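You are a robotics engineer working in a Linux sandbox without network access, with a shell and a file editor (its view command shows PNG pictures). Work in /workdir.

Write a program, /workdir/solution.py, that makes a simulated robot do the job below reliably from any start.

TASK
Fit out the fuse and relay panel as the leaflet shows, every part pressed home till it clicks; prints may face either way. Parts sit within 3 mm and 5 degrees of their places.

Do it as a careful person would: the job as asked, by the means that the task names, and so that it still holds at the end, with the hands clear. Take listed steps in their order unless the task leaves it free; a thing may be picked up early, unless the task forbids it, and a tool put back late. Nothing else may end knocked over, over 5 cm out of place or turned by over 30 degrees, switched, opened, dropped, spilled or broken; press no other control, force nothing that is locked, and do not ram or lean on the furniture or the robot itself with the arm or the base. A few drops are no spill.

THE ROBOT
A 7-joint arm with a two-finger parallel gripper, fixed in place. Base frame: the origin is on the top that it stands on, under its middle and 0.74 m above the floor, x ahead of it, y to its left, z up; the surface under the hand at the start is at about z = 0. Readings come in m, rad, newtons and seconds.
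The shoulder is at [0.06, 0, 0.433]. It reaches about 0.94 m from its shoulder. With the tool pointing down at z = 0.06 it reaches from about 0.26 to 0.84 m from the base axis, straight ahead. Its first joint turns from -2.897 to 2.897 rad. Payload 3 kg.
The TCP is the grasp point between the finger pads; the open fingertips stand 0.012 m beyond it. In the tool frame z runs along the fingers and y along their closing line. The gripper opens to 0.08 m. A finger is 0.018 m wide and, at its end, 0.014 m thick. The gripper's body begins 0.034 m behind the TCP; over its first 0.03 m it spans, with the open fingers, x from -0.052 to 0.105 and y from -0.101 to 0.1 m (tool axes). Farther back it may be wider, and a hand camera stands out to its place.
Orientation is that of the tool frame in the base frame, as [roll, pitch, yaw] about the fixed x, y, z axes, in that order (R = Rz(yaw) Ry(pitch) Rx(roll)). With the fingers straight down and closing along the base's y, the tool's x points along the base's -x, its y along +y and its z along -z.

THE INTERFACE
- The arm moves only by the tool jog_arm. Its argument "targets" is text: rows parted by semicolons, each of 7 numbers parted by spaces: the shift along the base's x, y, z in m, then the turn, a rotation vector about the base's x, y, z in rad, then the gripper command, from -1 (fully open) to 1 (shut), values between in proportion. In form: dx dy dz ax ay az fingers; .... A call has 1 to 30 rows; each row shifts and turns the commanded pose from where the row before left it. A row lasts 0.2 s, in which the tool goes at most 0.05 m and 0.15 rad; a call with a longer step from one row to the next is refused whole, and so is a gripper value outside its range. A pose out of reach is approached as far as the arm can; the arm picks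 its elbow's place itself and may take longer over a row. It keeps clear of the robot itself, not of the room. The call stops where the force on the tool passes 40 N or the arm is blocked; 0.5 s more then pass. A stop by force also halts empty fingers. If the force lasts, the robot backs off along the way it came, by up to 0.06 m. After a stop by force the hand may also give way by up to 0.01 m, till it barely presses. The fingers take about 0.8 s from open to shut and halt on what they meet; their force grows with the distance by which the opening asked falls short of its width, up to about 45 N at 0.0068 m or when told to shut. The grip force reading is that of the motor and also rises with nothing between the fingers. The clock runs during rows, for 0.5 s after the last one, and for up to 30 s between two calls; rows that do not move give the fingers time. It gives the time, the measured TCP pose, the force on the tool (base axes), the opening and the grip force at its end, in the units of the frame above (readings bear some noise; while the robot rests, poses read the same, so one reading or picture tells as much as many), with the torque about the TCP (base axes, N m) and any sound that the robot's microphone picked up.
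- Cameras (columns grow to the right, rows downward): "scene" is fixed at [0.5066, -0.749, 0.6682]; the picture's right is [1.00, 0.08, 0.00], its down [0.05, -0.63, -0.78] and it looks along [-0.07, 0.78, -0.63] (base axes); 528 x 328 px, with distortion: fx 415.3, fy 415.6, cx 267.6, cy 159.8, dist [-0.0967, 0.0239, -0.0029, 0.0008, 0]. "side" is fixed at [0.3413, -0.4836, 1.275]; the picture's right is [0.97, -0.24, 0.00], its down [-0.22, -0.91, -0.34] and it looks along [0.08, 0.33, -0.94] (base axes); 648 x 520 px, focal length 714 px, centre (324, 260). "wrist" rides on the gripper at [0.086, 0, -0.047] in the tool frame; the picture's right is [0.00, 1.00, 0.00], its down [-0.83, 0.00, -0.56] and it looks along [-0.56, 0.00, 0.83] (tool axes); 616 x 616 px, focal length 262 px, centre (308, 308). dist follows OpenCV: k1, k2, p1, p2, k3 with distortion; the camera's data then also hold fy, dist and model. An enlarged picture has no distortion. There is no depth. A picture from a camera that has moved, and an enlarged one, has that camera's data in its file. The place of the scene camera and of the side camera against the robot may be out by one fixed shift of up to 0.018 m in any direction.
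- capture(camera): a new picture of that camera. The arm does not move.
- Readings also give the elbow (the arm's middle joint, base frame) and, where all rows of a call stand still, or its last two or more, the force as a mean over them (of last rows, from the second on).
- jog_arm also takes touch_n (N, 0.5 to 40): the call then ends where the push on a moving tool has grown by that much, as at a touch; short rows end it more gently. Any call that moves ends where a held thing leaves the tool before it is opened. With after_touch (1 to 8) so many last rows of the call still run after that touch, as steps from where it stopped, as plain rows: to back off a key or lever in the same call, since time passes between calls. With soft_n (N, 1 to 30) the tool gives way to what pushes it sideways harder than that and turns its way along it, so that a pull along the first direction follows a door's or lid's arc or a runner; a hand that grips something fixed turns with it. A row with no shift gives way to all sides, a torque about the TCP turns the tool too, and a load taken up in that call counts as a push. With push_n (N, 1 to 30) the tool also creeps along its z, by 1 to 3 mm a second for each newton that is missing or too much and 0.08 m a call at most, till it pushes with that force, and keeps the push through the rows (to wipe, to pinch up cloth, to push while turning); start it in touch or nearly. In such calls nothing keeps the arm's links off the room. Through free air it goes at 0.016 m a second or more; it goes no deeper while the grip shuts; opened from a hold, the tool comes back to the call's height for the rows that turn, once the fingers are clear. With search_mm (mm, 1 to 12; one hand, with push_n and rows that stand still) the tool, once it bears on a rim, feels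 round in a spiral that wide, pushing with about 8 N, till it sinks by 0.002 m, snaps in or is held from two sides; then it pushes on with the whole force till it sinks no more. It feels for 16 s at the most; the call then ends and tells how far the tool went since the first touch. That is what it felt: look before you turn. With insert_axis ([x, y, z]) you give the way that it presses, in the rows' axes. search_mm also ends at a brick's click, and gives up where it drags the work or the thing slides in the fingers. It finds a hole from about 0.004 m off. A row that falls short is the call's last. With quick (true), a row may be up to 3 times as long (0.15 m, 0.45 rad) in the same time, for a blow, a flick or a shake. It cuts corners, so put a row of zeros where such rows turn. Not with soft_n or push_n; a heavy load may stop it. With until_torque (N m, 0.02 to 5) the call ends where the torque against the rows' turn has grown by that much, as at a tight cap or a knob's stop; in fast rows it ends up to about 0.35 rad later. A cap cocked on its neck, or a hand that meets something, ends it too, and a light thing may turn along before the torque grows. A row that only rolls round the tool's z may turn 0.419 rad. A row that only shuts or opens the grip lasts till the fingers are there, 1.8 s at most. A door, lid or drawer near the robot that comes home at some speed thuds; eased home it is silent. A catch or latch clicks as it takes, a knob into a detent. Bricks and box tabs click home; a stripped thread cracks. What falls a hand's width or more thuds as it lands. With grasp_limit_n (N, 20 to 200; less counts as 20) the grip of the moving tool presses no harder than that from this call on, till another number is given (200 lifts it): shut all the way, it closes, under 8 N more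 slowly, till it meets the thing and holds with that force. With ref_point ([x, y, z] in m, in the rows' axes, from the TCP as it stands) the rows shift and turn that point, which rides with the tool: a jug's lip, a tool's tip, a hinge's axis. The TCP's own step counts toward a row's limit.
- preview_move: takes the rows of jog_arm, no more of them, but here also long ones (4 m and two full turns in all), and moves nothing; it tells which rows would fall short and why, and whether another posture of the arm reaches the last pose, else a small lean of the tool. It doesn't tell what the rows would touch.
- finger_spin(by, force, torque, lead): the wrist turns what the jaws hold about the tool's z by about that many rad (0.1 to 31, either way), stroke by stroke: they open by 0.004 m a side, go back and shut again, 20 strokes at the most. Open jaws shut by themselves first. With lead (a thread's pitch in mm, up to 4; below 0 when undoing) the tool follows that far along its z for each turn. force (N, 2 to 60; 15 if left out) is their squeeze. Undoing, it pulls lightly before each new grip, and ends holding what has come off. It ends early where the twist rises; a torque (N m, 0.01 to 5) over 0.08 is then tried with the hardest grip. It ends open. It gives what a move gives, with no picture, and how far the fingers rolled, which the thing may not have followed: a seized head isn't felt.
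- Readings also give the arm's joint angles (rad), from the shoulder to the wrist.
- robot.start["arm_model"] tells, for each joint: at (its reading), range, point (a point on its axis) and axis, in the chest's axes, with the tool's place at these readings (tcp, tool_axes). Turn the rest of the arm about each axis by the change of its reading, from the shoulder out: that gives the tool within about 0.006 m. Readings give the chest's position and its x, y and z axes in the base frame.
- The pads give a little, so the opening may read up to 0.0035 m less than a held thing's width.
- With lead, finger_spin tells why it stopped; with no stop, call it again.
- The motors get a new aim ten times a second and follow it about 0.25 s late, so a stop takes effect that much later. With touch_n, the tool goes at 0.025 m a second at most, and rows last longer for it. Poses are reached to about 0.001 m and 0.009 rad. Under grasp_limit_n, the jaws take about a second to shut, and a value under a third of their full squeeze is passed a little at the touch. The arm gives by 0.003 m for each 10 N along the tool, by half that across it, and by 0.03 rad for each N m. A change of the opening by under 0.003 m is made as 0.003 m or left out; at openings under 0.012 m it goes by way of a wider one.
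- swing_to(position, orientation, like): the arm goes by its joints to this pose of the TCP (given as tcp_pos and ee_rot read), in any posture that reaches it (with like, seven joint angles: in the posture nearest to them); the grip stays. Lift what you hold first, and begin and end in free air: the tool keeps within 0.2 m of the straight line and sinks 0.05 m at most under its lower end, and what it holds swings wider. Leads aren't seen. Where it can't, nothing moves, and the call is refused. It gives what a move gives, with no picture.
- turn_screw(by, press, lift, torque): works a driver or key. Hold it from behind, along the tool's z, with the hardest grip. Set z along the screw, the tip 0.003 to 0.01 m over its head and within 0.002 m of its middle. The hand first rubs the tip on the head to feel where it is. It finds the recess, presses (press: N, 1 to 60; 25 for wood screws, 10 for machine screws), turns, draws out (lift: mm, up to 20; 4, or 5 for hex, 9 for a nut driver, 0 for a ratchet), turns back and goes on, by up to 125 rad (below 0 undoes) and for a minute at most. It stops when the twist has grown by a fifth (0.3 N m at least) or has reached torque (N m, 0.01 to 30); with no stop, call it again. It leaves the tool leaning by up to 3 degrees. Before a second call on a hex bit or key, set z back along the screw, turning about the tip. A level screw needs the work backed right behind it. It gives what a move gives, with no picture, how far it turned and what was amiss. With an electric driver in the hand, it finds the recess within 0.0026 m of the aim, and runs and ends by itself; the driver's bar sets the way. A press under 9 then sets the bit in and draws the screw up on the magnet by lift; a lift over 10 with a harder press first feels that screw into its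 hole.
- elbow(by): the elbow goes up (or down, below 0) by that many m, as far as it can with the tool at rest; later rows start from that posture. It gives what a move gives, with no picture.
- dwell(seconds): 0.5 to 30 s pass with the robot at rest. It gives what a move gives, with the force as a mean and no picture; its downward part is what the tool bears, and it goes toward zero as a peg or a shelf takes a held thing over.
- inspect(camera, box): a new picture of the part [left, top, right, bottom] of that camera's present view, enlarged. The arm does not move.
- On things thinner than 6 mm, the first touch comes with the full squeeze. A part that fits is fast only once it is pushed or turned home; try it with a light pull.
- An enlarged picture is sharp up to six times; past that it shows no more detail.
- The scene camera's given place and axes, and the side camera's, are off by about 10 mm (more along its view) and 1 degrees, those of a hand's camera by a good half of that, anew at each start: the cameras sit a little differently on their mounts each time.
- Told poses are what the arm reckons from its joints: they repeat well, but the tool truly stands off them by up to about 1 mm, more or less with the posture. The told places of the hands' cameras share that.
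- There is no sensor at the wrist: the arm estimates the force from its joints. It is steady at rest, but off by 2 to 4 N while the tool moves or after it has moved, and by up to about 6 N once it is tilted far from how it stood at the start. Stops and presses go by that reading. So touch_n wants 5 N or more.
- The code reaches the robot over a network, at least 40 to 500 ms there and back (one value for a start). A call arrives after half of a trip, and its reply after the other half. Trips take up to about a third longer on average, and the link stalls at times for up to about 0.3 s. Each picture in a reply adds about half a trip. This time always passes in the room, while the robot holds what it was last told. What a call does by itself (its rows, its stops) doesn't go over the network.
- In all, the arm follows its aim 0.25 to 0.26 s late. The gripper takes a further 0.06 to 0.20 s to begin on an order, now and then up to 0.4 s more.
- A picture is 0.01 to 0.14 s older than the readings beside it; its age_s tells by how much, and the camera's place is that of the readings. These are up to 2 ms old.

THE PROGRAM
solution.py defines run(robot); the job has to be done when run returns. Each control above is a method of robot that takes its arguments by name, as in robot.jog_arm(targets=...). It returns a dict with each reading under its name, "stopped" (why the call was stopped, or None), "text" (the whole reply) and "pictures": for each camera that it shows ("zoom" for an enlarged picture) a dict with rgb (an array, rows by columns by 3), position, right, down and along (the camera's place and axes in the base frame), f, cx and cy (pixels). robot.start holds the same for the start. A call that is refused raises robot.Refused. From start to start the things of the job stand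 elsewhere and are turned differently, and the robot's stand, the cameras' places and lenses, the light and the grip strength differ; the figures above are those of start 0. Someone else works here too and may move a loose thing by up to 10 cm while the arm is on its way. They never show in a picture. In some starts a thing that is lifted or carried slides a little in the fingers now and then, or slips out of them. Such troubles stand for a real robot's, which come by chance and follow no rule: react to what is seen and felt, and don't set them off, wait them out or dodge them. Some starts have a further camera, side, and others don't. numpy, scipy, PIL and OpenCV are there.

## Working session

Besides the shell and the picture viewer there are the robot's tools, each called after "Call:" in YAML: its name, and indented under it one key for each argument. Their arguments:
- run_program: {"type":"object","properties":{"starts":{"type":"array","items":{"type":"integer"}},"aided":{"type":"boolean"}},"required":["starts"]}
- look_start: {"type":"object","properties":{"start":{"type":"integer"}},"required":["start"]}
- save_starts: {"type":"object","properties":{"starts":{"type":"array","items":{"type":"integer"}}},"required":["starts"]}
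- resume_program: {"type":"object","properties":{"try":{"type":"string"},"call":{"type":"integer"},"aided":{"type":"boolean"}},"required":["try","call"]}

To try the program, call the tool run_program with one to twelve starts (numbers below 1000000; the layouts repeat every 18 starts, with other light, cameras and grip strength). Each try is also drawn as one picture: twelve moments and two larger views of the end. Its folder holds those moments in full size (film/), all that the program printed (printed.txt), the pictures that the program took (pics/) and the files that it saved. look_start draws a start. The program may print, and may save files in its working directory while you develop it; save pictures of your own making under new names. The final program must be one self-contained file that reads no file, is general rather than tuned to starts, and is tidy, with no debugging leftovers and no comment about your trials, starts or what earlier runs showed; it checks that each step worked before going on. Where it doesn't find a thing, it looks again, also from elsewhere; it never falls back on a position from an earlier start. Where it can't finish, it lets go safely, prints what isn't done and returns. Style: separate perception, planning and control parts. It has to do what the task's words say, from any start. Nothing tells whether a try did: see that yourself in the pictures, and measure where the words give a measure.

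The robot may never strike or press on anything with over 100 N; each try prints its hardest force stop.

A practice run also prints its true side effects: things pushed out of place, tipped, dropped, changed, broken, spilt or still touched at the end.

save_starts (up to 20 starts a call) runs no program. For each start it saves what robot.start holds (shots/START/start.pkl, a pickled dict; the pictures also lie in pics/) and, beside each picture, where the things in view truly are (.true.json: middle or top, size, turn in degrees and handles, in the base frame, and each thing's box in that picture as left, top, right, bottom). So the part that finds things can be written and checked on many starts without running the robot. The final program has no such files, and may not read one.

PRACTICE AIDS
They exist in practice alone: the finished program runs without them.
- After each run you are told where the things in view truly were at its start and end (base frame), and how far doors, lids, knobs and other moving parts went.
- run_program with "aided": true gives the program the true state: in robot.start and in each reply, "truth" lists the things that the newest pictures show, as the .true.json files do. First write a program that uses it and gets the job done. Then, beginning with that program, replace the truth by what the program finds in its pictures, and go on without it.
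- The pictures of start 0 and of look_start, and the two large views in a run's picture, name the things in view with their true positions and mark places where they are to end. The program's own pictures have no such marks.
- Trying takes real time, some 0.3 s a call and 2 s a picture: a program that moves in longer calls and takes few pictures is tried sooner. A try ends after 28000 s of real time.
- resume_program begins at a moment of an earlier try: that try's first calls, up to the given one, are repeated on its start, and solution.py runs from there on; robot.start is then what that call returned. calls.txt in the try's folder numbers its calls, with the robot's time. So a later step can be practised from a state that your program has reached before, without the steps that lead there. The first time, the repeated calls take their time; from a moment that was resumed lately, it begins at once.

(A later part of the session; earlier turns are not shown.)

```bash
cd /workdir; ls; ls dev dev/src; wc -l dev/src/*.py; cat dev/collect2.py; cat dev/hooks.py; cat dev/build.py
```

```text
dev
log.txt
pics
runs
shots
solution.py
start0
dev:
avg.pkl
ba.py
ba0.pkl
ba18.pkl
ba36.pkl
build.py
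cal.pkl
collect.py
collect2.py
data.py
explib.py
fits.pkl
hooks.py
kin0.py
mont.py
ortho.py
sol.py
src
t_all.py
t_avg.py
t_dims.py
t_fit.py
t_leaf.py
t_pad.py
t_shake.py
t_stand.py
t_survey.py

dev/src:
00_head.py
10_geometry.py
15_shape.py
20_kit.py
30_view.py
32_scene.py
34_fit.py
36_survey.py
40_bench.py
50_arm.py
55_views.py
70_driver.py
75_looking.py
   13 dev/src/00_head.py
  133 dev/src/10_geometry.py
   69 dev/src/15_shape.py
   67 dev/src/20_kit.py
  159 dev/src/30_view.py
  110 dev/src/32_scene.py
  243 dev/src/34_fit.py
   87 dev/src/36_survey.py
   44 dev/src/40_bench.py
  143 dev/src/50_arm.py
   42 dev/src/55_views.py
   78 dev/src/70_driver.py
  109 dev/src/75_looking.py
 1297 total
import pickle, time, os, resource
LOG = open('log.txt', 'w'); T0 = time.time()
np.set_printoptions(suppress=True, linewidth=200, precision=4)
cv2.setNumThreads(1)
def log(*a): print('[%4.0f %4.0f]' % (time.time() - T0, time.process_time()), *a, file=LOG, flush=True)
def pack(v):
    return dict(rgb=cv2.imencode('.png', v.rgb)[1], told=v.told, focal=v.focal, centre=v.centre, tool=v.tool, opening=v.opening)
def run(robot):
    d = Driver(robot); arm = Arm(robot.start); s = Scout(d, arm)
    tr = s.travel
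    def travel(*a):
        try: tr(*a)
        except Trouble as e: log('travel trouble', e); raise
    s.travel = travel
    log('start', os.cpu_count(), os.uname().nodename)
    s.survey()
    log('done', s.cal[1], len(s.cal[0]), len(s.wide), resource.getrusage(0).ru_maxrss)
    pickle.dump(dict(wide=[pack(v) for v in s.wide], tiles=[pack(v) for v in s.tiles], cal=[pack(v) for v in s.cal[0]], error=d.mount.error, told=d.mount.told(), panel=s.bench.panel, start=dict(robot.start)), open('survey.pkl', 'wb'))
import pickle, time, os, resource
LOG = open('log.txt', 'w'); T0 = time.time()
np.set_printoptions(suppress=True, linewidth=200, precision=4)
cv2.setNumThreads(1)
def log(*a): print('[%4.0f %4.0f]' % (time.time() - T0, time.process_time()), *a, file=LOG, flush=True)
def pack(v):
    return dict(rgb=cv2.imencode('.png', v.rgb)[1], told=v.told, focal=v.focal, centre=v.centre, tool=v.tool, opening=v.opening)
import sys,glob,os
def text(tail=None,skip=()):
    parts=[open(f).read().rstrip('\n') for f in sorted(glob.glob('/workdir/dev/src/*.py')) if not any(s in f for s in skip)]
    if tail: parts.append(open(tail).read().rstrip('\n'))
    return '\n\n\n'.join(parts)+'\n'
if __name__=='__main__':
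    open('/workdir/dev/sol.py','w').write(text())
    if len(sys.argv)>1: open('/workdir/solution.py','w').write(text(None if sys.argv[1]=='final' else sys.argv[1]))
```

```bash
cd /workdir; cat dev/src/00_head.py dev/src/10_geometry.py dev/src/15_shape.py dev/src/20_kit.py dev/src/30_view.py
```

```text
"""Fits out the fuse and relay panel."""
import itertools

import cv2
import numpy as np
from numpy.linalg import inv, norm
from scipy import ndimage
from scipy.optimize import least_squares
from scipy.spatial import ConvexHull
from scipy.spatial.transform import Rotation

MM = 0.001
DEG = np.pi / 180
# ======================================================================================
# Geometry
# ======================================================================================

X, Y, Z = np.eye(3)
CORNERS = np.array(list(itertools.product((-1, 1), repeat=3)), float)


def unit(v):
    v = np.asarray(v, float)
    return v / np.linalg.norm(v, axis=-1, keepdims=True)


def pose(place=(0, 0, 0), axes=np.eye(3)):
    """A 4 x 4 pose, or a stack of them."""
    place, axes = np.asarray(place, float), np.asarray(axes, float)
    result = np.zeros(np.broadcast_shapes(place.shape[:-1], axes.shape[:-2]) + (4, 4))
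    result[..., :3, :3], result[..., :3, 3], result[..., 3, 3] = axes, place, 1
    return result


def turn(vector):
    """The pose that turns by a rotation vector, or a stack of them."""
    vector = np.asarray(vector, float)
    axes = Rotation.from_rotvec(vector.reshape(-1, 3)).as_matrix()
    return pose(axes=axes.reshape(vector.shape[:-1] + (3, 3)))


def flat_pose(x, y, yaw, z=0.0):
    return pose((x, y, z)) @ turn(Z * yaw)


def nudged(frame, step):
    """The frame after a shift step[:3] and a turn step[3:], both in its own axes."""
    step = np.asarray(step, float)
    return frame @ pose(step[..., :3]) @ turn(step[..., 3:])


def apply(frame, points):
    return points @ np.swapaxes(frame[..., :3, :3], -1, -2) + frame[..., None, :3, 3]


def difference(goal, frame):
    """The shift and the rotation vector, in base axes, that take frame to goal."""
    spin = goal[..., :3, :3] @ np.swapaxes(frame[..., :3, :3], -1, -2)
    return goal[..., :3, 3] - frame[..., :3, 3], Rotation.from_matrix(spin).as_rotvec()


def heading(vector):
    return np.arctan2(vector[..., 1], vector[..., 0])


def wrapped(angle):
    return (angle + np.pi) % (2 * np.pi) - np.pi


class Boxes:
    """A set of oriented boxes."""

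    def __init__(self, frames=(), halves=()):
        self.frames = np.array(frames, float).reshape(-1, 4, 4)
        self.halves = np.array(halves, float).reshape(-1, 3)

    @classmethod
    def spanning(cls, *spans):
        """Boxes along the axes, each given as x0, x1, y0, y1, z0, z1 in millimetres."""
        spans = np.array(spans, float).reshape(-1, 3, 2) * MM
        return cls(pose(spans.mean(2)), np.abs(spans[..., 1] - spans[..., 0]) / 2)

    def __add__(self, other):
        return Boxes(np.concatenate([self.frames, other.frames]),
                     np.concatenate([self.halves, other.halves]))

    def __getitem__(self, which):
        return Boxes(self.frames[which], self.halves[which])

    def __len__(self):
        return len(self.halves)

    def at(self, frame):
        return Boxes(frame @ self.frames, self.halves)

    def grown(self, margin):
        return Boxes(self.frames, self.halves + margin)

    def corners(self):
        return apply(self.frames, CORNERS * self.halves[:, None])

    def distances(self, points):
        """From each of the points (..., 3) to each box."""
        local = np.einsum('...i,mij->...mj', points, self.frames[:, :3, :3], optimize=True)
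        local -= np.einsum('mi,mij->mj', self.frames[:, :3, 3], self.frames[:, :3, :3])
        return np.linalg.norm(np.maximum(np.abs(local) - self.halves, 0), axis=-1)

    def crossings(self, points, rays):
        """How far along each ray its line enters and leaves each box; it enters later if it misses."""
        axes = self.frames[:, :3, :3].transpose(1, 0, 2).reshape(3, -1)
        local = (points @ axes).reshape(len(points), len(self), 3) - np.einsum(
            'mi,mij->mj', self.frames[:, :3, 3], self.frames[:, :3, :3])
        slope = 1 / ((rays @ axes).reshape(len(rays), len(self), 3) + 1e-12)
        middle, spread = -local * slope, self.halves * np.abs(slope)
        return (middle - spread).max(axis=2), (middle + spread).min(axis=2)

    def block(self, points, rays):
        """Which of the rays from the points meet a box."""
        enter, leave = self.crossings(points, rays)
        return np.any((enter < leave) & (leave > 0), axis=1)

    def clearance(self, body, frames, horizon=0.03):
        """The least gap between these boxes and the boxes of body, at each of its frames."""
        moved = frames[:, None] @ body.frames
        result = np.full(len(frames), horizon)
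        radius = np.linalg.norm(body.halves, axis=1)
        n, k, m = np.nonzero(self.distances(moved[..., :3, 3]) - radius[:, None] < horizon)
        np.minimum.at(result, n, box_gaps(moved[n, k], body.halves[k], self.frames[m], self.halves[m]))
        return result


def box_gaps(frame_a, half_a, frame_b, half_b):
    """The widest gap along a separating axis for pairs of boxes; below zero where they overlap."""
    back = np.swapaxes(frame_a[:, :3, :3], 1, 2)
    spin = back @ frame_b[:, :3, :3]
    shift = np.einsum('nij,nj->ni', back, frame_b[:, :3, 3] - frame_a[:, :3, 3])
    size = np.abs(spin)
    faces_a = np.abs(shift) - half_a - np.einsum('nij,nj->ni', size, half_b)
    faces_b = np.abs(np.einsum('ni,nij->nj', shift, spin)) - half_b - np.einsum('ni,nij->nj', half_a, size)
    one, two = [1, 2, 0], [2, 0, 1]
    edges = (np.abs(shift[:, two, None] * spin[:, one] - shift[:, one, None] * spin[:, two])
             - half_a[:, one, None] * size[:, two] - half_a[:, two, None] * size[:, one]
             - half_b[:, None, one] * size[:, :, two] - half_b[:, None, two] * size[:, :, one])
    sine = np.sqrt(np.maximum(1 - spin ** 2, 1e-12))
    edges = np.where(sine > 0.02, edges / sine, -1).reshape(-1, 9)
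    return np.concatenate([faces_a, faces_b, edges], axis=1).max(axis=1)
class Shape:
    """A thing made of convex pieces, each given by its corners, and points along their edges."""

    def __init__(self, body, pins=(), spacing=2 * MM):
        pieces = [*body, *pins]
        hulls = [ConvexHull(corners) for corners in pieces]
        self.planes = [np.unique(hull.equations.round(7), axis=0) for hull in hulls]
        self.solid = Boxes.spanning(*[np.transpose([hull.min_bound, hull.max_bound]) / MM for hull in hulls])
        self.body, self.corners = self.solid[:len(body)], np.concatenate(pieces)
        low, high = np.concatenate(body).min(axis=0), np.concatenate(body).max(axis=0)
        self.size, self.middle = high - low, (low + high) / 2
        rows = [(*row, n >= len(body)) for n, hull in enumerate(hulls) for row in edge_points(hull, spacing)]
        points, _, ones, twos, _ = map(np.array, zip(*rows))
        probes = points + unit(ones + twos) * 0.15 * MM
        free = np.all([np.any(probes @ planes[:, :3].T + planes[:, 3] > 0, axis=1) for planes in self.planes], axis=0)
        self.points, self.alongs, self.ones, self.twos, self.on_pin = (np.array(item)[free] for item in zip(*rows))
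        self.sharp = (np.sum(self.ones * self.twos, axis=1) < 0.9) & ~self.on_pin

    def edges(self, eye):
        """The edges seen from an eye: places, directions along and across, which are outlines, which pins."""
        rays = unit(eye - self.points)
        one, two = np.sum(self.ones * rays, axis=1) > 0, np.sum(self.twos * rays, axis=1) > 0
        seen = np.flatnonzero(((one != two) | (one & self.sharp)) & (np.abs(np.sum(self.alongs * rays, axis=1)) < 0.93))
        rays, places, alongs = rays[seen], self.points[seen], self.alongs[seen]
        outward, across = unit(self.ones + self.twos)[seen], unit(np.cross(alongs, rays))
        across *= np.sign(np.sum(across * outward, axis=1))[:, None]
        rim = (one != two)[seen]
        probes = places + (across * rim[:, None] + outward) * 0.1 * MM
        bare = np.ones(len(seen), bool)
        for planes in self.planes:
            slope = rays @ planes[:, :3].T + 1e-12
            reach = -(probes @ planes[:, :3].T + planes[:, 3]) / slope
            enter, leave = np.where(slope < 0, reach, -1).max(axis=1), np.where(slope > 0, reach, 1).min(axis=1)
            rim &= enter > leave
            bare &= (enter > leave) | (leave < 0)
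        return places[bare], alongs[bare], across[bare], rim[bare], self.on_pin[seen][bare]


def edge_points(hull, spacing):
    """Points on a hull's edges, each with the edge's direction and the normals of its two faces."""
    normals = hull.equations[:, :3]
    for face, corner in np.ndindex(len(normals), 3):
        other = hull.neighbors[face, corner]
        if face < other and normals[face] @ normals[other] < 0.999:
            a, b = hull.points[np.delete(hull.simplices[face], corner)]
            count = int(norm(b - a) / spacing + 0.3)
            for n in range(count):
                yield a + (b - a) * (n + 0.5) / count, unit(b - a), normals[face], normals[other]


def cuboid(width, depth, low, high, x=0.0, y=0.0):
    """Corners, from sizes in millimetres."""
    return (CORNERS * [width, depth, high - low] / 2 + [x, y, (low + high) / 2]) * MM


def bevelled(width, depth, low, high, bevel):
    return np.concatenate([cuboid(width, depth - 2 * bevel, low + bevel, high - bevel),
                           cuboid(width - 2 * bevel, depth, low + bevel, high - bevel),
                           cuboid(width - 2 * bevel, depth - 2 * bevel, low, high)])


def blade(width, length, x, y):
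    return np.concatenate([cuboid(width, 0.7, 2 - length, 0, x, y), cuboid(width - 1.7, 0.7, -length, 0, x, y)])


def turned(*rings):
    """Corners of a round piece, from the radius and the height of each ring in millimetres."""
    angles = np.arange(24) * np.pi / 12
    return np.array([(r * np.cos(a), r * np.sin(a), z) for r, z in rings for a in angles]) * MM
# ======================================================================================
# The kit. The panel's frame lies on the table under its middle; x runs along the fuse
# row toward the test port and y toward the relay row.
# ======================================================================================

DECK = 35 * MM

# The white words on the panel: where their ink is centred, and its spread along x and y.
LABELS = np.array([
    (-72.45, 11.56, 5.34, 1.16), (-33.93, 11.46, 4.31, 1.04), (5.98, 8.34, 5.76, 1.11),
    (58.80, 10.49, 8.08, 1.17), (51.65, -33.05, 5.50, 1.23), (78.74, -33.81, 3.96, 1.22),
    (-73.12, -46.43, 2.54, 1.98), (-54.18, -45.81, 2.00, 2.09), (-35.21, -46.12, 2.53, 2.07),
    (-16.29, -46.25, 2.66, 2.05), (2.89, -46.25, 2.86, 2.03), (21.67, -46.18, 2.96, 2.00)]) * MM

PANEL = Boxes.spanning(
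    (-111.5, 111.5, -62, 62, 0, 8), (-93.7, 93.7, -51.8, 51.8, 0, 35), (-82.5, 31.5, -36, -10, 0, 37.3),
    (-87, -57, 15, 41, 0, 45.5), (-49, -19, 15, 41, 0, 45.5), (-10, 22, 12, 44, 0, 45.5),
    (33, 85, 14, 42, 0, 45.5), (40, 64, -29.5, -10.5, 0, 45.5),
    (94, 110, -42, 58, 0, 22), (56, 100, 50, 67, 0, 28),
    *[(x - 5, x + 5, y - 5, y + 5, 0, 13) for x in (-104, 104) for y in (-54, 54)])

# The leaflet's frame lies under the middle of its foot.
PAGE = Shape([apply(turn(-X * 29 * DEG), cuboid(421, 2, 3, 304, y=1))], (), 12 * MM)
LEAFLET = Boxes.spanning((-213, 213, -2, 170, 0, 306)).at(turn(-X * 29 * DEG))

BOARDS = [Shape([cuboid(170, 140, 0, 8)] + [cuboid(*size, 7.5, height, *place) for size, place in holders], (), 6 * MM)
          for height, holders in (
              (17, [((11.5, 23.3), (x, y)) for x in (-55, 0, 55) for y in (-1, -45)]),
              (19, [((47.6, 23.6), (-40, 36)), ((27.6, 27.6), (50, 36)), ((15.5, 15.5), (8, 0)),
                    ((25.6, 21.6), (-55, -42)), ((19.6, 14.6), (0, -42)), ((25.6, 21.6), (55, -42))]))]


class Kind:
    """A part of the kit. Its frame lies where its pins leave it, with z toward its head."""

    def __init__(self, name, shape, hue, home):
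        self.name, self.shape, self.hue = name, shape, np.array(hue)
        self.home = flat_pose(home[0] * MM, home[1] * MM, home[3] * DEG, home[2] * MM)


def block(width, depth, height, blades, bevel=1.0):
    """A relay or the like, with blades at these places across its depth."""
    return Shape([bevelled(width, depth, 0, height, bevel)], [blade(6.3, 9, 0, y) for y in blades], 2.5 * MM)


FUSE = Shape([bevelled(19.1, 5, 9.7, 12.5, 0.5), bevelled(18.4, 4.2, 0, 10.2, 0.5)],
             [blade(5.3, 6.5, x, 0) for x in (-4.65, 4.65)], 1.6 * MM)
RELAY = block(24, 20, 28, (-4.8, 4.8))
BUNG = Shape([turned((8.5, 0), (8.5, 11.1), (7, 13.3)), turned((4.5, 0), (4.5, -6.5), (3.3, -8))], (), 1.5 * MM)
COVER = Shape([cuboid(121, 33, 0, 20)], (), 4 * MM)

# In the leaflet's order. A hue is log(red / green) and log(blue / green), less the table's.
KIT = [
    Kind('5 A fuse', FUSE, (0.08, -0.16), (-73, -23, 36.2, 90)),
    Kind('10 A fuse', FUSE, (1.41, -0.01), (-54, -23, 36.2, 90)),
    Kind('20 A fuse', FUSE, (0.2, -2.0), (-35, -23, 36.2, 90)),
    Kind('15 A fuse', FUSE, (-0.68, 0.84), (-16, -23, 36.2, 90)),
    Kind('7.5 A fuse', FUSE, (0.38, -0.35), (3, -23, 36.2, 90)),
    Kind('30 A fuse', FUSE, (-1.01, -0.49), (22, -23, 36.2, 90)),
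    Kind('fuse cover', COVER, (-0.08, 0.11), (-25.5, -23, 35, 0)),
    Kind('starter relay', RELAY, (0.77, -0.97), (-72, 28, 35, 0)),
    Kind('lamp relay', RELAY, (-0.06, 0.14), (-34, 28, 35, 0)),
    Kind('flasher unit', block(26, 26, 34, (-5.8, 5.8), 1.5), (-0.02, 0.08), (6, 28, 35, 0)),
    Kind('ignition unit', block(46, 22, 42, (-4.6, 0, 4.6)), (-0.6, 0.81), (59, 28, 35, 0)),
    Kind('diode block', block(18, 13, 26, (-2.85, 2.85)), (-0.95, -0.47), (52, -20, 35, 0)),
    Kind('test port bung', BUNG, (1.2, 0.02), (79, -20, 35, 0))]
GREY = np.array([-0.06, 0.14])
# ======================================================================================
# Perception: pictures
# ======================================================================================

TO_TONE = np.array([[1 / 3, 1, 0], [1 / 3, -1, -1], [1 / 3, 0, 1]], np.float32)


class Mount:
    """Where the wrist camera sits on the tool: as told, and by how much that is out."""

    def __init__(self):
        self.samples = []
        self.error = np.eye(4)

    def note(self, tool, camera):
        self.samples.append(inv(tool) @ camera)

    def told(self):
        samples = np.array(self.samples)
        return pose(samples[:, :3, 3].mean(0), Rotation.from_matrix(samples[:, :3, :3]).mean().as_matrix())

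    def true(self):
        return self.told() @ self.error


class View:
    """A picture with its camera."""

    def __init__(self, picture, mount=None):
        self.rgb = np.asarray(picture['rgb'])
        axes = np.transpose([picture['right'], picture['down'], picture['along']])
        self.told = pose(picture['position'], Rotation.from_matrix(axes).as_matrix())
        self.focal = np.array([picture['f'], picture.get('fy', picture['f'])])
        self.centre = np.array([picture['cx'], picture['cy']]) - 0.5
        self.lens = picture.get('dist')
        self.mount = mount
        self.blurred = {}
        self.hidden = np.zeros(self.rgb.shape[:2], bool)

    @property
    def frame(self):
        return self.told if self.mount is None else self.told @ self.mount.error

    @property
    def eye(self):
        return self.frame[:3, 3]

    def project(self, points):
        """Columns and rows of points (..., 3); far outside the picture for those behind it."""
        frame = self.frame
        local = (points - frame[:3, 3]) @ frame[:3, :3]
        flat = local[..., :2] / np.maximum(local[..., 2:], 1e-3)
        if self.lens is not None:
            k1, k2, p1, p2, k3 = self.lens
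            x, y = np.moveaxis(np.clip(flat, -1, 1), -1, 0)
            r = x * x + y * y
            gain = 1 + r * (k1 + r * (k2 + r * k3))
            flat = np.stack([x * gain + 2 * p1 * x * y + p2 * (r + 2 * x * x),
                             y * gain + 2 * p2 * x * y + p1 * (r + 2 * y * y)], axis=-1)
        return np.where(local[..., 2:] > 1e-3, flat * self.focal + self.centre, -1e4)

    def rays(self, pixels):
        flat = (np.asarray(pixels, float) - self.centre) / self.focal
        return np.concatenate([flat, np.ones_like(flat[..., :1])], axis=-1) @ self.frame[:3, :3].T

    def pixel_size(self, place):
        return (place - self.eye) @ self.frame[:3, 2] / self.focal[0]

    def tones(self, pixels, softness):
        """Log brightness and hue at pixels, after a blur of about so many of them; nan where unseen."""
        octave = int(np.clip(np.round(2 * np.log2(max(softness, 0.7))), -1, 6))
        if octave not in self.blurred:
            self.blurred[octave] = np.dstack([cv2.GaussianBlur(self.rgb, (0, 0), 2 ** (octave / 2)),
                                              np.where(self.hidden, 0, 255).astype(np.uint8)])
        values = read(self.blurred[octave], pixels)
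        tones = np.log(values[..., :3] + np.float32(3)) @ TO_TONE
        tones[values[..., 3] < 255] = np.nan
        return tones

    def hide(self, boxes):
        """From now on leave out what these boxes cover, and no more."""
        rows, columns = np.indices(np.array(self.hidden.shape) // 6) * 6 + 3
        rays = self.rays(np.column_stack([columns.ravel(), rows.ravel()]))
        covered = ndimage.binary_dilation(boxes.block(self.eye + 0 * rays, rays).reshape(rows.shape))
        self.hidden = cv2.resize(covered.astype(np.uint8), self.hidden.shape[::-1]) > 0
        self.blurred = {}

    def window(self, grid):
        """The rows and columns of a grid that the picture takes in, or None."""
        pixels = self.project(grid.points[::4, ::4])
        inside = np.all((pixels > 0) & (pixels < self.hidden.shape[::-1]), axis=2)
        if not inside.any():
            return None
        spans = (np.flatnonzero(inside.any(axis=axis)) * 4 for axis in (1, 0))
        return tuple(slice(max(span[0] - 4, 0), span[-1] + 5) for span in spans)

    def shows(self, points, blockers):
        """Which of the points (n, 3) lie in the picture with none of the blockers before them."""
        pixels = self.project(points)
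        inside = np.all((pixels > 2) & (pixels < np.array(self.rgb.shape[1::-1]) - 3), axis=1)
        inside[inside] = ~self.hidden[tuple(pixels[inside, ::-1].astype(int).T)]
        return inside & ~blockers.block(points, self.eye - points)

    def sample(self, image, points, outside=np.nan):
        """The values of an image of this view at the places where the points show."""
        return read(np.asarray(image, np.float32), self.project(points), outside)


def read(image, pixels, outside=0):
    """The values of an image at columns and rows (..., 2)."""
    flat = pixels.reshape(-1, 2).astype(np.float32)
    sheet = np.pad(flat, ((0, -len(flat) % 512), (0, 0))).reshape(-1, 512, 2)
    values = cv2.remap(image, sheet, None, cv2.INTER_LINEAR,
                       borderMode=cv2.BORDER_CONSTANT, borderValue=(outside,) * 4)
    return values.reshape((-1,) + image.shape[2:])[:len(flat)].reshape(pixels.shape[:-1] + image.shape[2:])


class Grid:
    """A raster of points in the x-y plane of a frame."""

    def __init__(self, frame, half_x, half_y, step):
        self.frame, self.step = frame, step
        self.middle = np.round(np.array([half_x, half_y]) / step).astype(int)
        rows, columns = np.indices(2 * self.middle[::-1] + 1)
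        self.points = self.place(np.stack([columns, rows], axis=-1))

    def place(self, cells):
        local = (np.asarray(cells) - self.middle) * self.step
        return local @ self.frame[:3, :2].T + self.frame[:3, 3]

    def cell(self, points):
        return (points - self.frame[:3, 3]) @ self.frame[:3, :2] / self.step + self.middle


def blur(image, sigma):
    return cv2.GaussianBlur(np.asarray(image, np.float32), (0, 0), sigma)


def best_match(grid, evidence, pattern, reach, yaws):
    """The level pose at which a pattern fits layers of evidence on a grid best, and the score.

    pattern(x, y) gives a weight for each layer at places in the thing's own frame.
    """
    local = Grid(np.eye(4), reach, reach, grid.step).points
    best = (-np.inf, None)
    for yaw in yaws:
        x, y, _ = np.moveaxis(local @ turn(Z * yaw)[:3, :3], -1, 0)
        score = sum(cv2.filter2D(np.asarray(layer, np.float32), -1, np.asarray(weights, np.float32),
                                 borderType=cv2.BORDER_CONSTANT)
                    for layer, weights in zip(evidence, pattern(x, y)))
        _, top, _, cell = cv2.minMaxLoc(score)
        if top > best[0]:
            best = (top, pose(grid.place(cell), grid.frame[:3, :3]) @ turn(Z * yaw))
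    return best[1], best[0]


def region(mask):
    """Weights that take the mean over a mask."""
    return mask / max(mask.sum(), 1)
```

```bash
cd /workdir; cat dev/src/32_scene.py dev/src/34_fit.py
```

```text
# ======================================================================================
# Perception: the panel and the other large things
# ======================================================================================

def spot_panel(views):
    """The rough pose of the panel: a dark block on a light table, with the leaflet behind it."""
    grid = Grid(pose((0.4, 0, 0.025)), 0.6, 0.9, 0.006)
    levels = []
    for view in views:
        level = view.sample(np.log(view.rgb.mean(axis=2) + 4), grid.points)
        levels.append(level - np.nanmedian(level))
    darkness = np.mean([np.nan_to_num(np.clip(-level, 0, 1.1), nan=0.4) for level in levels], axis=0)

    def pattern(x, y):
        inside = (np.abs(x) < 0.092) & (np.abs(y) < 0.05)
        beside = (np.abs(x) < 0.1) & (np.abs(np.abs(y) - 0.09) < 0.015)
        ends = (np.abs(np.abs(x) - 0.125) < 0.012) & (np.abs(y) < 0.06)
        return [region(inside) - 0.6 * region(beside) - 0.4 * region(ends)]

    frame, _ = best_match(grid, [darkness], pattern, 0.16, np.arange(0, 180, 5) * DEG)
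    frame[2, 3] = 0
    return frame


def label_places():
    return np.column_stack([LABELS[:, :2], np.full(len(LABELS), DECK)])


def label_halves():
    return 1.75 * LABELS[:, 2:] + 0.6 * MM


def ink(view, grid):
    """Small bright marks on a dark ground, seen on a grid."""
    grey = view.sample(view.rgb.mean(axis=2), grid.points, outside=0)
    size = int(8 * MM / grid.step) | 1
    ground = cv2.morphologyEx(grey, cv2.MORPH_OPEN, np.ones((size, size), np.uint8))
    return grey - ground, ground


def align_labels(view, panel, reach, yaws):
    """The pose near a rough one at which the labels show in a view, and how well they do."""
    grid = Grid(panel @ pose(Z * DECK), 0.1 + reach, 0.06 + reach, 0.8 * MM)
    marks, ground = ink(view, grid)
    evidence = np.clip(marks / (ground + 10), 0, 1.5) * (ground < 0.7 * np.median(view.rgb.mean(axis=2)) + 30)

    def pattern(x, y):
        offsets = np.abs(np.stack([x, y], axis=-1)[:, :, None] - LABELS[:, :2]) - label_halves()
        beyond = offsets.max(axis=3).min(axis=2)
        return [region(beyond < 0) - region((beyond > 0.8 * MM) & (beyond < 3 * MM))]

    frame, score = best_match(grid, [evidence], pattern, 0.105, yaws)
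    return frame @ pose(-Z * DECK), score


def find_labels(view, panel, blockers):
    """The pixels of the labels in a view, given the panel within a few mm; nan where unseen."""
    pixels = np.full((len(LABELS), 2), np.nan)
    for n, (place, half) in enumerate(zip(label_places(), label_halves())):
        frame = panel @ pose(place)
        outline = apply(frame, CORNERS[::2] * [*half, 0])
        rays = outline[:, None] + unit(view.eye - outline)[:, None] * np.arange(2, 90, 2)[:, None] * MM
        seen = view.project(outline)
        if seen.min() < 3 or seen.max() > len(view.rgb) - 4 or blockers.distances(rays).min() == 0:
            continue
        grid = Grid(frame, half[0] + 8 * MM, half[1] + 8 * MM, 0.2 * MM)
        marks, _ = ink(view, grid)
        local = apply(inv(frame), grid.points)[..., :2]
        filled = cv2.blur(marks, tuple((2 * half / grid.step).astype(int) | 1))
        middle = local.reshape(-1, 2)[np.argmax(filled * (np.abs(local).max(axis=2) < 4 * MM))]
        for _ in range(3):
            window = np.all(np.abs(local - middle) < half + 0.9 * MM, axis=2)
            weights = np.clip(marks[window] / (np.percentile(marks[window], 97) + 1) - 0.3, 1e-6, 0.5)
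            middle = np.average(local[window], axis=0, weights=weights)
        spread = np.sqrt(np.average((local[window] - middle) ** 2, axis=0, weights=weights))
        if np.all(np.abs(spread - LABELS[n, 2:]) < 0.08 * LABELS[n, 2:] + 0.1 * MM):
            pixels[n] = view.project(apply(frame, np.array([[*middle, 0]])))[0]
    return pixels


def label_errors(view, pixels, panel, shake):
    """How far the labels seen lie from those of the panel, in mm at their distance.

    The camera is taken to stand off its place by shake (mm and mrad), which counts as an error too.
    """
    local = apply(inv(nudged(view.frame, shake * MM)) @ panel, label_places())
    errors = (local[:, :2] / local[:, 2:] - (pixels - view.centre) / view.focal) * local[:, 2:] / MM
    return np.concatenate([errors[~np.isnan(pixels[:, 0])].ravel(), shake * [0.25, 0.25, 0.25, 0.1, 0.1, 0.1]])


def calibrate(views, panel, mount):
    """Finds the camera's error on its mount along with the panel's pose; gives that and the misfit."""
    def state(values):
        mount.error = nudged(np.eye(4), values[:6] * MM)
        return nudged(panel, np.array([*values[6:9], 0, 0, values[9]]) * MM)

    def errors(values):
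        frame = state(values)
        shakes = values[10:].reshape(-1, 6)
        seen = [label_errors(view, pixels, frame, shake) for view, pixels, shake in zip(views, found, shakes)]
        return np.concatenate(seen + [values[:6] * 0.006, values[8:9] * 0.1])

    values = np.zeros(10 + 6 * len(views))
    rough = [align_labels(view, panel, 0.035, np.arange(-3, 4, 1.5) * DEG)[0] for view in views]
    for loss, scale in (('soft_l1', 1.0), ('cauchy', 0.15)):
        found = [find_labels(view, frame, PANEL.at(frame)) for view, frame in zip(views, rough)]
        values = least_squares(errors, values, loss=loss, f_scale=scale, ftol=1e-5).x
        rough = [state(values)] * len(views)
    seen = sum(np.sum(~np.isnan(pixels[:, 0])) >= 6 for pixels in found)
    return rough[0], np.percentile(np.abs(errors(values)), 85) * MM if seen >= 4 else np.inf
# ======================================================================================
# Perception: fitting a part to pictures
# ======================================================================================

TONE_WEIGHTS = np.array([1.0, 1.0, 0.7], np.float32)


class Likeness:
    """Tells how well tones go with a hue, which glare may wash out toward grey."""

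    def __init__(self, hue, table):
        self.hue, self.table = np.array(hue, float), table
        self.vivid = norm(self.hue - GREY) > 0.4

    def __call__(self, tones):
        u, v = tones[..., 1] - self.table[0], tones[..., 2] - self.table[1]
        du, dv = self.hue - GREY
        along = ((u - GREY[0]) * du + (v - GREY[1]) * dv) / (du * du + dv * dv + 1e-6)
        along = np.clip(along, np.clip(0.4 / (np.hypot(du, dv) + 1e-6), 0.35, 0.8), 1.4)
        miss = (u - GREY[0] - along * du) ** 2 + (v - GREY[1] - along * dv) ** 2
        near = np.exp(-miss / (2 * (0.045 + 0.13 * along * np.hypot(du, dv)) ** 2))
        return near * (1 - 0.85 * np.exp(-(u * u + v * v) / (2 * 0.055 ** 2)))


class Strangeness:
    """Tells how far tones are from having the table's hue."""

    vivid = False

    def __init__(self, table):
        self.table = table

    def __call__(self, tones):
        return np.clip(norm(tones[..., 1:] - self.table, axis=-1) / 0.04 - 0.9, 0, 1)


def level_tones(views, grid):
    """For each view that takes in some of a grid: that window of the grid and the tones there."""
    for view in views:
        window = view.window(grid)
        if window is not None:
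            points = grid.points[window]
            yield window, view.tones(view.project(points), 0.6 * grid.step / view.pixel_size(points.mean(axis=(0, 1))))


def level_evidence(views, grid, likeness):
    """What the views agree on at a grid's level: the lie of edges (as a doubled angle) and the hue."""
    total = np.zeros(grid.points.shape[:2] + (4,), np.float32)
    for window, tones in level_tones(views, grid):
        dx, dy = (cv2.Sobel(tones, -1, *order, scale=1 / 8) * TONE_WEIGHTS for order in ((1, 0), (0, 1)))
        xx, yy, xy = (np.einsum('ijk,ijk->ij', *pair) for pair in ((dx, dx), (dy, dy), (dx, dy)))
        strength = xx + yy + 0.025 ** 2
        layers = np.dstack([(xx - yy) / strength, 2 * xy / strength, likeness(tones), np.ones_like(xx)])
        total[window] += np.where(np.isfinite(strength + tones[..., 0])[..., None], layers, 0)
    return total[..., :3] / np.maximum(total[..., 3:], 1)


def face_template(sides, yaw, step, reach):
    """Weights for the layers of level_evidence that answer to a rectangle."""
    cells = np.arange(-reach, reach + 1, dtype=np.float32) * step
    x = cells * np.cos(yaw) + cells[:, None] * np.sin(yaw)
    y = cells[:, None] * np.cos(yaw) - cells * np.sin(yaw)
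    x, y = np.abs(x) - sides[0] / 2, np.abs(y) - sides[1] / 2
    beyond = np.maximum(x, y)
    rim = region(np.maximum(1 - np.abs(beyond) / (1.3 * step), 0)) * np.sign(x - y)
    hue = region(beyond < 0) - 0.7 * region((beyond > 2 * step) & (beyond < 5 * step))
    return np.dstack([rim * np.cos(2 * yaw), rim * np.sin(2 * yaw), 0.7 * hue]).astype(np.float32)


def rests(shape):
    """The ways in which a shape may lie, as turns, with a quarter turn and its head up or down."""
    if shape is COVER:
        return [np.eye(4)]
    lying = [turn(X * np.pi / 2), turn(Y * np.pi / 2)]
    return lying[:1 if shape in (BUNG, FUSE) else 2] + [turn(X * np.pi)]


def face_matches(sides, likeness, views, zone, halves, level, step, count):
    """The best level poses of a rectangle within a zone, with their scores; no two of them alike."""
    cells = int(norm(sides[:2]) / 2 / step) + 6
    yaws = np.linspace(0, np.pi, int(np.clip(max(sides[:2]) / step, 16, 60)), endpoint=False)
    grid = Grid(pose(Z * (level - zone[2, 3])) @ zone, *(np.array(halves) + cells * step), step)
    evidence = level_evidence(views, grid, likeness)
    scores = np.array([cv2.matchTemplate(evidence, face_template(sides, yaw, step, cells), cv2.TM_CCORR)
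                       for yaw in yaws])
    found, apart = [], int(0.6 * max(sides[:2]) / step)
    for _ in range(count):
        n, row, column = np.unravel_index(scores.argmax(), scores.shape)
        frame = pose(grid.place((column + cells, row + cells)), zone[:3, :3]) @ turn(Z * yaws[n])
        found.append((scores[n, row, column], frame))
        scores[np.abs(wrapped(2 * (yaws - yaws[n]))) < 1.8,
               max(row - apart, 0):row + apart, max(column - apart, 0):column + apart] = -1
    return found


def rough_poses(shape, likeness, views, zone, halves, floors, step, count):
    """Poses within a zone at which a top face of the shape shows, best first, with their scores."""
    found = []
    for rest, floor in itertools.product(rests(shape), floors):
        sides = np.abs(rest[:3, :3]) @ shape.size
        top = sides[2] * (0.5 if shape is BUNG and rest[2, 2] > -0.5 else 1)
        for score, frame in face_matches(sides, likeness, views, zone, halves, floor + top, step, count):
            found.append((score, frame @ pose(Z * (sides[2] / 2 - top)) @ rest @ pose(-shape.middle)))
    found.sort(key=lambda pair: -pair[0])
    distinct = []
    for score, frame in found:
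        if not any(alike(shape, frame, other) for _, other in distinct):
            distinct.append((score, frame))
    return distinct


def middle(shape, frame):
    return apply(frame, shape.middle[None])[0]


def alike(shape, one, other):
    """Whether the shape's body takes up about the same room at two poses."""
    return (norm(middle(shape, one) - middle(shape, other)) < 0.5 * shape.size.max()
            and np.abs(np.sum(one[:3, :3] * other[:3, :3], axis=0)).min() > 0.85)


class Profiles:
    """How strongly the pictures show an edge, at offsets across each edge of a shape at a pose."""

    def __init__(self, shape, likeness, frame, views, blockers, reach):
        self.reach, self.step = reach, reach / 12
        wide = np.arange(-15, 16) * self.step
        rows, strengths, marks = [], [], []
        views = [view for view in views if view.shows(apply(frame, shape.body.corners()[0]), Boxes()).any()]
        for n, view in enumerate(views):
            edges = shape.edges(apply(inv(frame), view.eye[None])[0])
            shown = view.shows(apply(frame, edges[0]), blockers)
            if not shown.any():
                continue
            places, alongs, across, rim, pin = (item[shown] for item in edges)
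            pixels, right, ahead = view.project(apply(frame, places + np.array([0 * across, across, alongs]) * MM))
            pixels = (pixels[:, None, None] + (right - pixels)[:, None, None] * wide[:, None] / MM
                      + (ahead - pixels)[:, None, None] * np.array([-0.6, 0, 0.6])[:, None, None])
            tones = view.tones(pixels, 0.6 * self.step / view.pixel_size(frame[:3, 3])).mean(axis=1)
            hue = likeness(tones)
            change = norm((tones[:, 4:-2] - tones[:, 2:-4]) * TONE_WEIGHTS, axis=2)
            inside, outside = hue[:, :-6], hue[:, 6:]
            fitting = np.where(pin[:, None], 1 - 0.8 * likeness.vivid * np.maximum(inside, outside),
                               np.where(rim[:, None], 0.15 + 0.85 * inside * (1 - 0.8 * likeness.vivid * outside),
                                        0.1 + 0.5 * np.minimum(inside, outside)))
            strengths.append(np.nan_to_num(change / (change + 0.1) * fitting))
            seen_as = np.zeros((len(places), len(views), 2))
            seen_as[:, n] = across @ frame[:3, :3].T @ view.frame[:3, :2]
            rows.append(np.column_stack([across, np.cross(places - shape.middle, across),
                                         seen_as.reshape(len(places), -1)]))
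            marks.append(np.column_stack([rim, pin]))
        if not rows:
            raise Trouble('the part is out of sight')
        self.rows, self.strengths = np.concatenate(rows), np.concatenate(strengths)
        self.rim, self.pin = np.concatenate(marks).T

    def search(self, spreads):
        """The small move of the shape that puts most of its edges on strong ones, by sampling."""
        chance = np.random.default_rng(0)
        mean, root = np.zeros(6), np.diag(spreads)
        starts = np.arange(len(self.rows)) * 25
        for _ in range(6):
            moves = mean + chance.normal(size=(150, 6)) @ root.T
            cells = np.clip(moves @ self.rows[:, :6].T / self.step + 12.5, 0, 24).astype(int)
            scores = self.strengths.ravel()[cells + starts].mean(axis=1) - 0.001 * np.sum((moves / spreads) ** 2, axis=1)
            best = moves[np.argsort(scores)[-20:]]
            mean, root = best.mean(axis=0), np.linalg.cholesky(np.cov(best.T) + 0.15 * root @ root.T)
        return mean

    def peaks(self, expected, spread):
        """The offset and the strength of the best edge near the expected offset of each point."""
        level, offsets = self.strengths, np.arange(-11, 12) * self.step
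        crest = (level[:, 1:-1] >= level[:, :-2]) & (level[:, 1:-1] > level[:, 2:])
        nearness = np.exp(-((offsets - expected[:, None]) / spread) ** 2 / 2)
        index, each = np.argmax(level[:, 1:-1] * crest * nearness, axis=1), np.arange(len(level))
        before, top, after = (level[each, index + k] for k in range(3))
        between = np.clip(0.5 * (after - before) / np.maximum(2 * top - before - after, 1e-6), -0.5, 0.5)
        return offsets[index] + between * self.step, top * crest[each, index]

    def polish(self, give):
        """The small move that puts the edges on their nearest peaks, and how well each then lies.

        Each camera may be a little off its place.
        """
        move = np.zeros(self.rows.shape[1])
        prior = np.diag(np.array([*give, *[0.3 * MM] * (len(move) - 6)]) ** -2.0)
        for spread in np.array([0.4, 0.3, 0.25, 0.2]) * self.reach:
            offsets, strengths = self.peaks(self.rows @ move, spread)
            support = strengths / (1 + ((offsets - self.rows @ move) / spread) ** 2) ** 2
            weights = support / (0.4 * self.reach) ** 2
            move = np.linalg.solve(self.rows.T @ (self.rows * weights[:, None]) + prior,
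                                   self.rows.T @ (weights * offsets))
        return move[:6], support


def moved(shape, frame, move):
    """A shape's pose after a small move about its middle, in its own axes."""
    return nudged(frame @ pose(shape.middle), move) @ pose(-shape.middle)


def fit_pose(shape, likeness, frame, views, blockers, reaches, give=(5 * MM,) * 3 + (0.3,) * 3):
    """The pose near a given one at which the shape's edges lie on those of the pictures, after its score.

    give tells how far the pose may be out along and about each of the shape's axes.
    """
    levers = np.array([1, 1, 1, *(norm(shape.size * (1 - np.eye(3)), axis=1) / 2)])
    for reach in reaches:
        profiles = Profiles(shape, likeness, frame, views, blockers, reach)
        if reach > 1.5 * MM:
            move = profiles.search(np.minimum(0.35 * reach / levers, give))
            support = profiles.peaks(profiles.rows[:, :6] @ move, 0.15 * reach)
            support = support[1] / (1 + ((support[0] - profiles.rows[:, :6] @ move) / (0.15 * reach)) ** 2) ** 2
        else:
            move, support = profiles.polish(give)
        frame = moved(shape, frame, move)
    groups = ((1, profiles.rim & ~profiles.pin), (0.7, ~profiles.rim & ~profiles.pin), (0.5, profiles.pin))
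    return sum(weight * np.sum(support * among) / (among.sum() + 5) for weight, among in groups), frame


def best(fits):
    return max(fits, key=lambda fit: fit[0])


def locate(shape, likeness, seeds, views, blockers):
    """The best fit from rough poses, which may be end for end, on the wrong side or propped up."""
    def fit(frame, spin, reaches):
        return fit_pose(shape, likeness, moved(shape, frame, [0, 0, 0, *spin]), views, blockers, reaches)

    def reversals(frame):
        if shape is COVER:
            return [0 * Z]
        return [0 * Z, np.pi * (X if abs(frame[2, 0]) > 0.7 else Y)]

    fits = [fit(frame, spin, (5 * MM, 2.5 * MM)) for frame in seeds for spin in reversals(frame)]
    fits.sort(key=lambda pair: -pair[0])
    for _, frame in fits[:2]:
        for axis in np.eye(3)[np.argsort(np.abs(frame[2, :3]))[:2]]:
            lean = 0.35 * 0.03 / max(norm(shape.size * (1 - axis)), 0.03)
            fits += [fit(frame, axis * lean * side, (5 * MM, 5 * MM, 2.5 * MM)) for side in (-1, 1)]
    _, frame = best(fits)
    square = shape is not BUNG and abs(shape.size[0] - shape.size[1]) < 4.5 * MM
    return best(fit(frame, spin, (4 * MM, 2 * MM, 1.2 * MM, 1.2 * MM))
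                for spin in reversals(frame) + [Z * np.pi / 2] * int(square))
```

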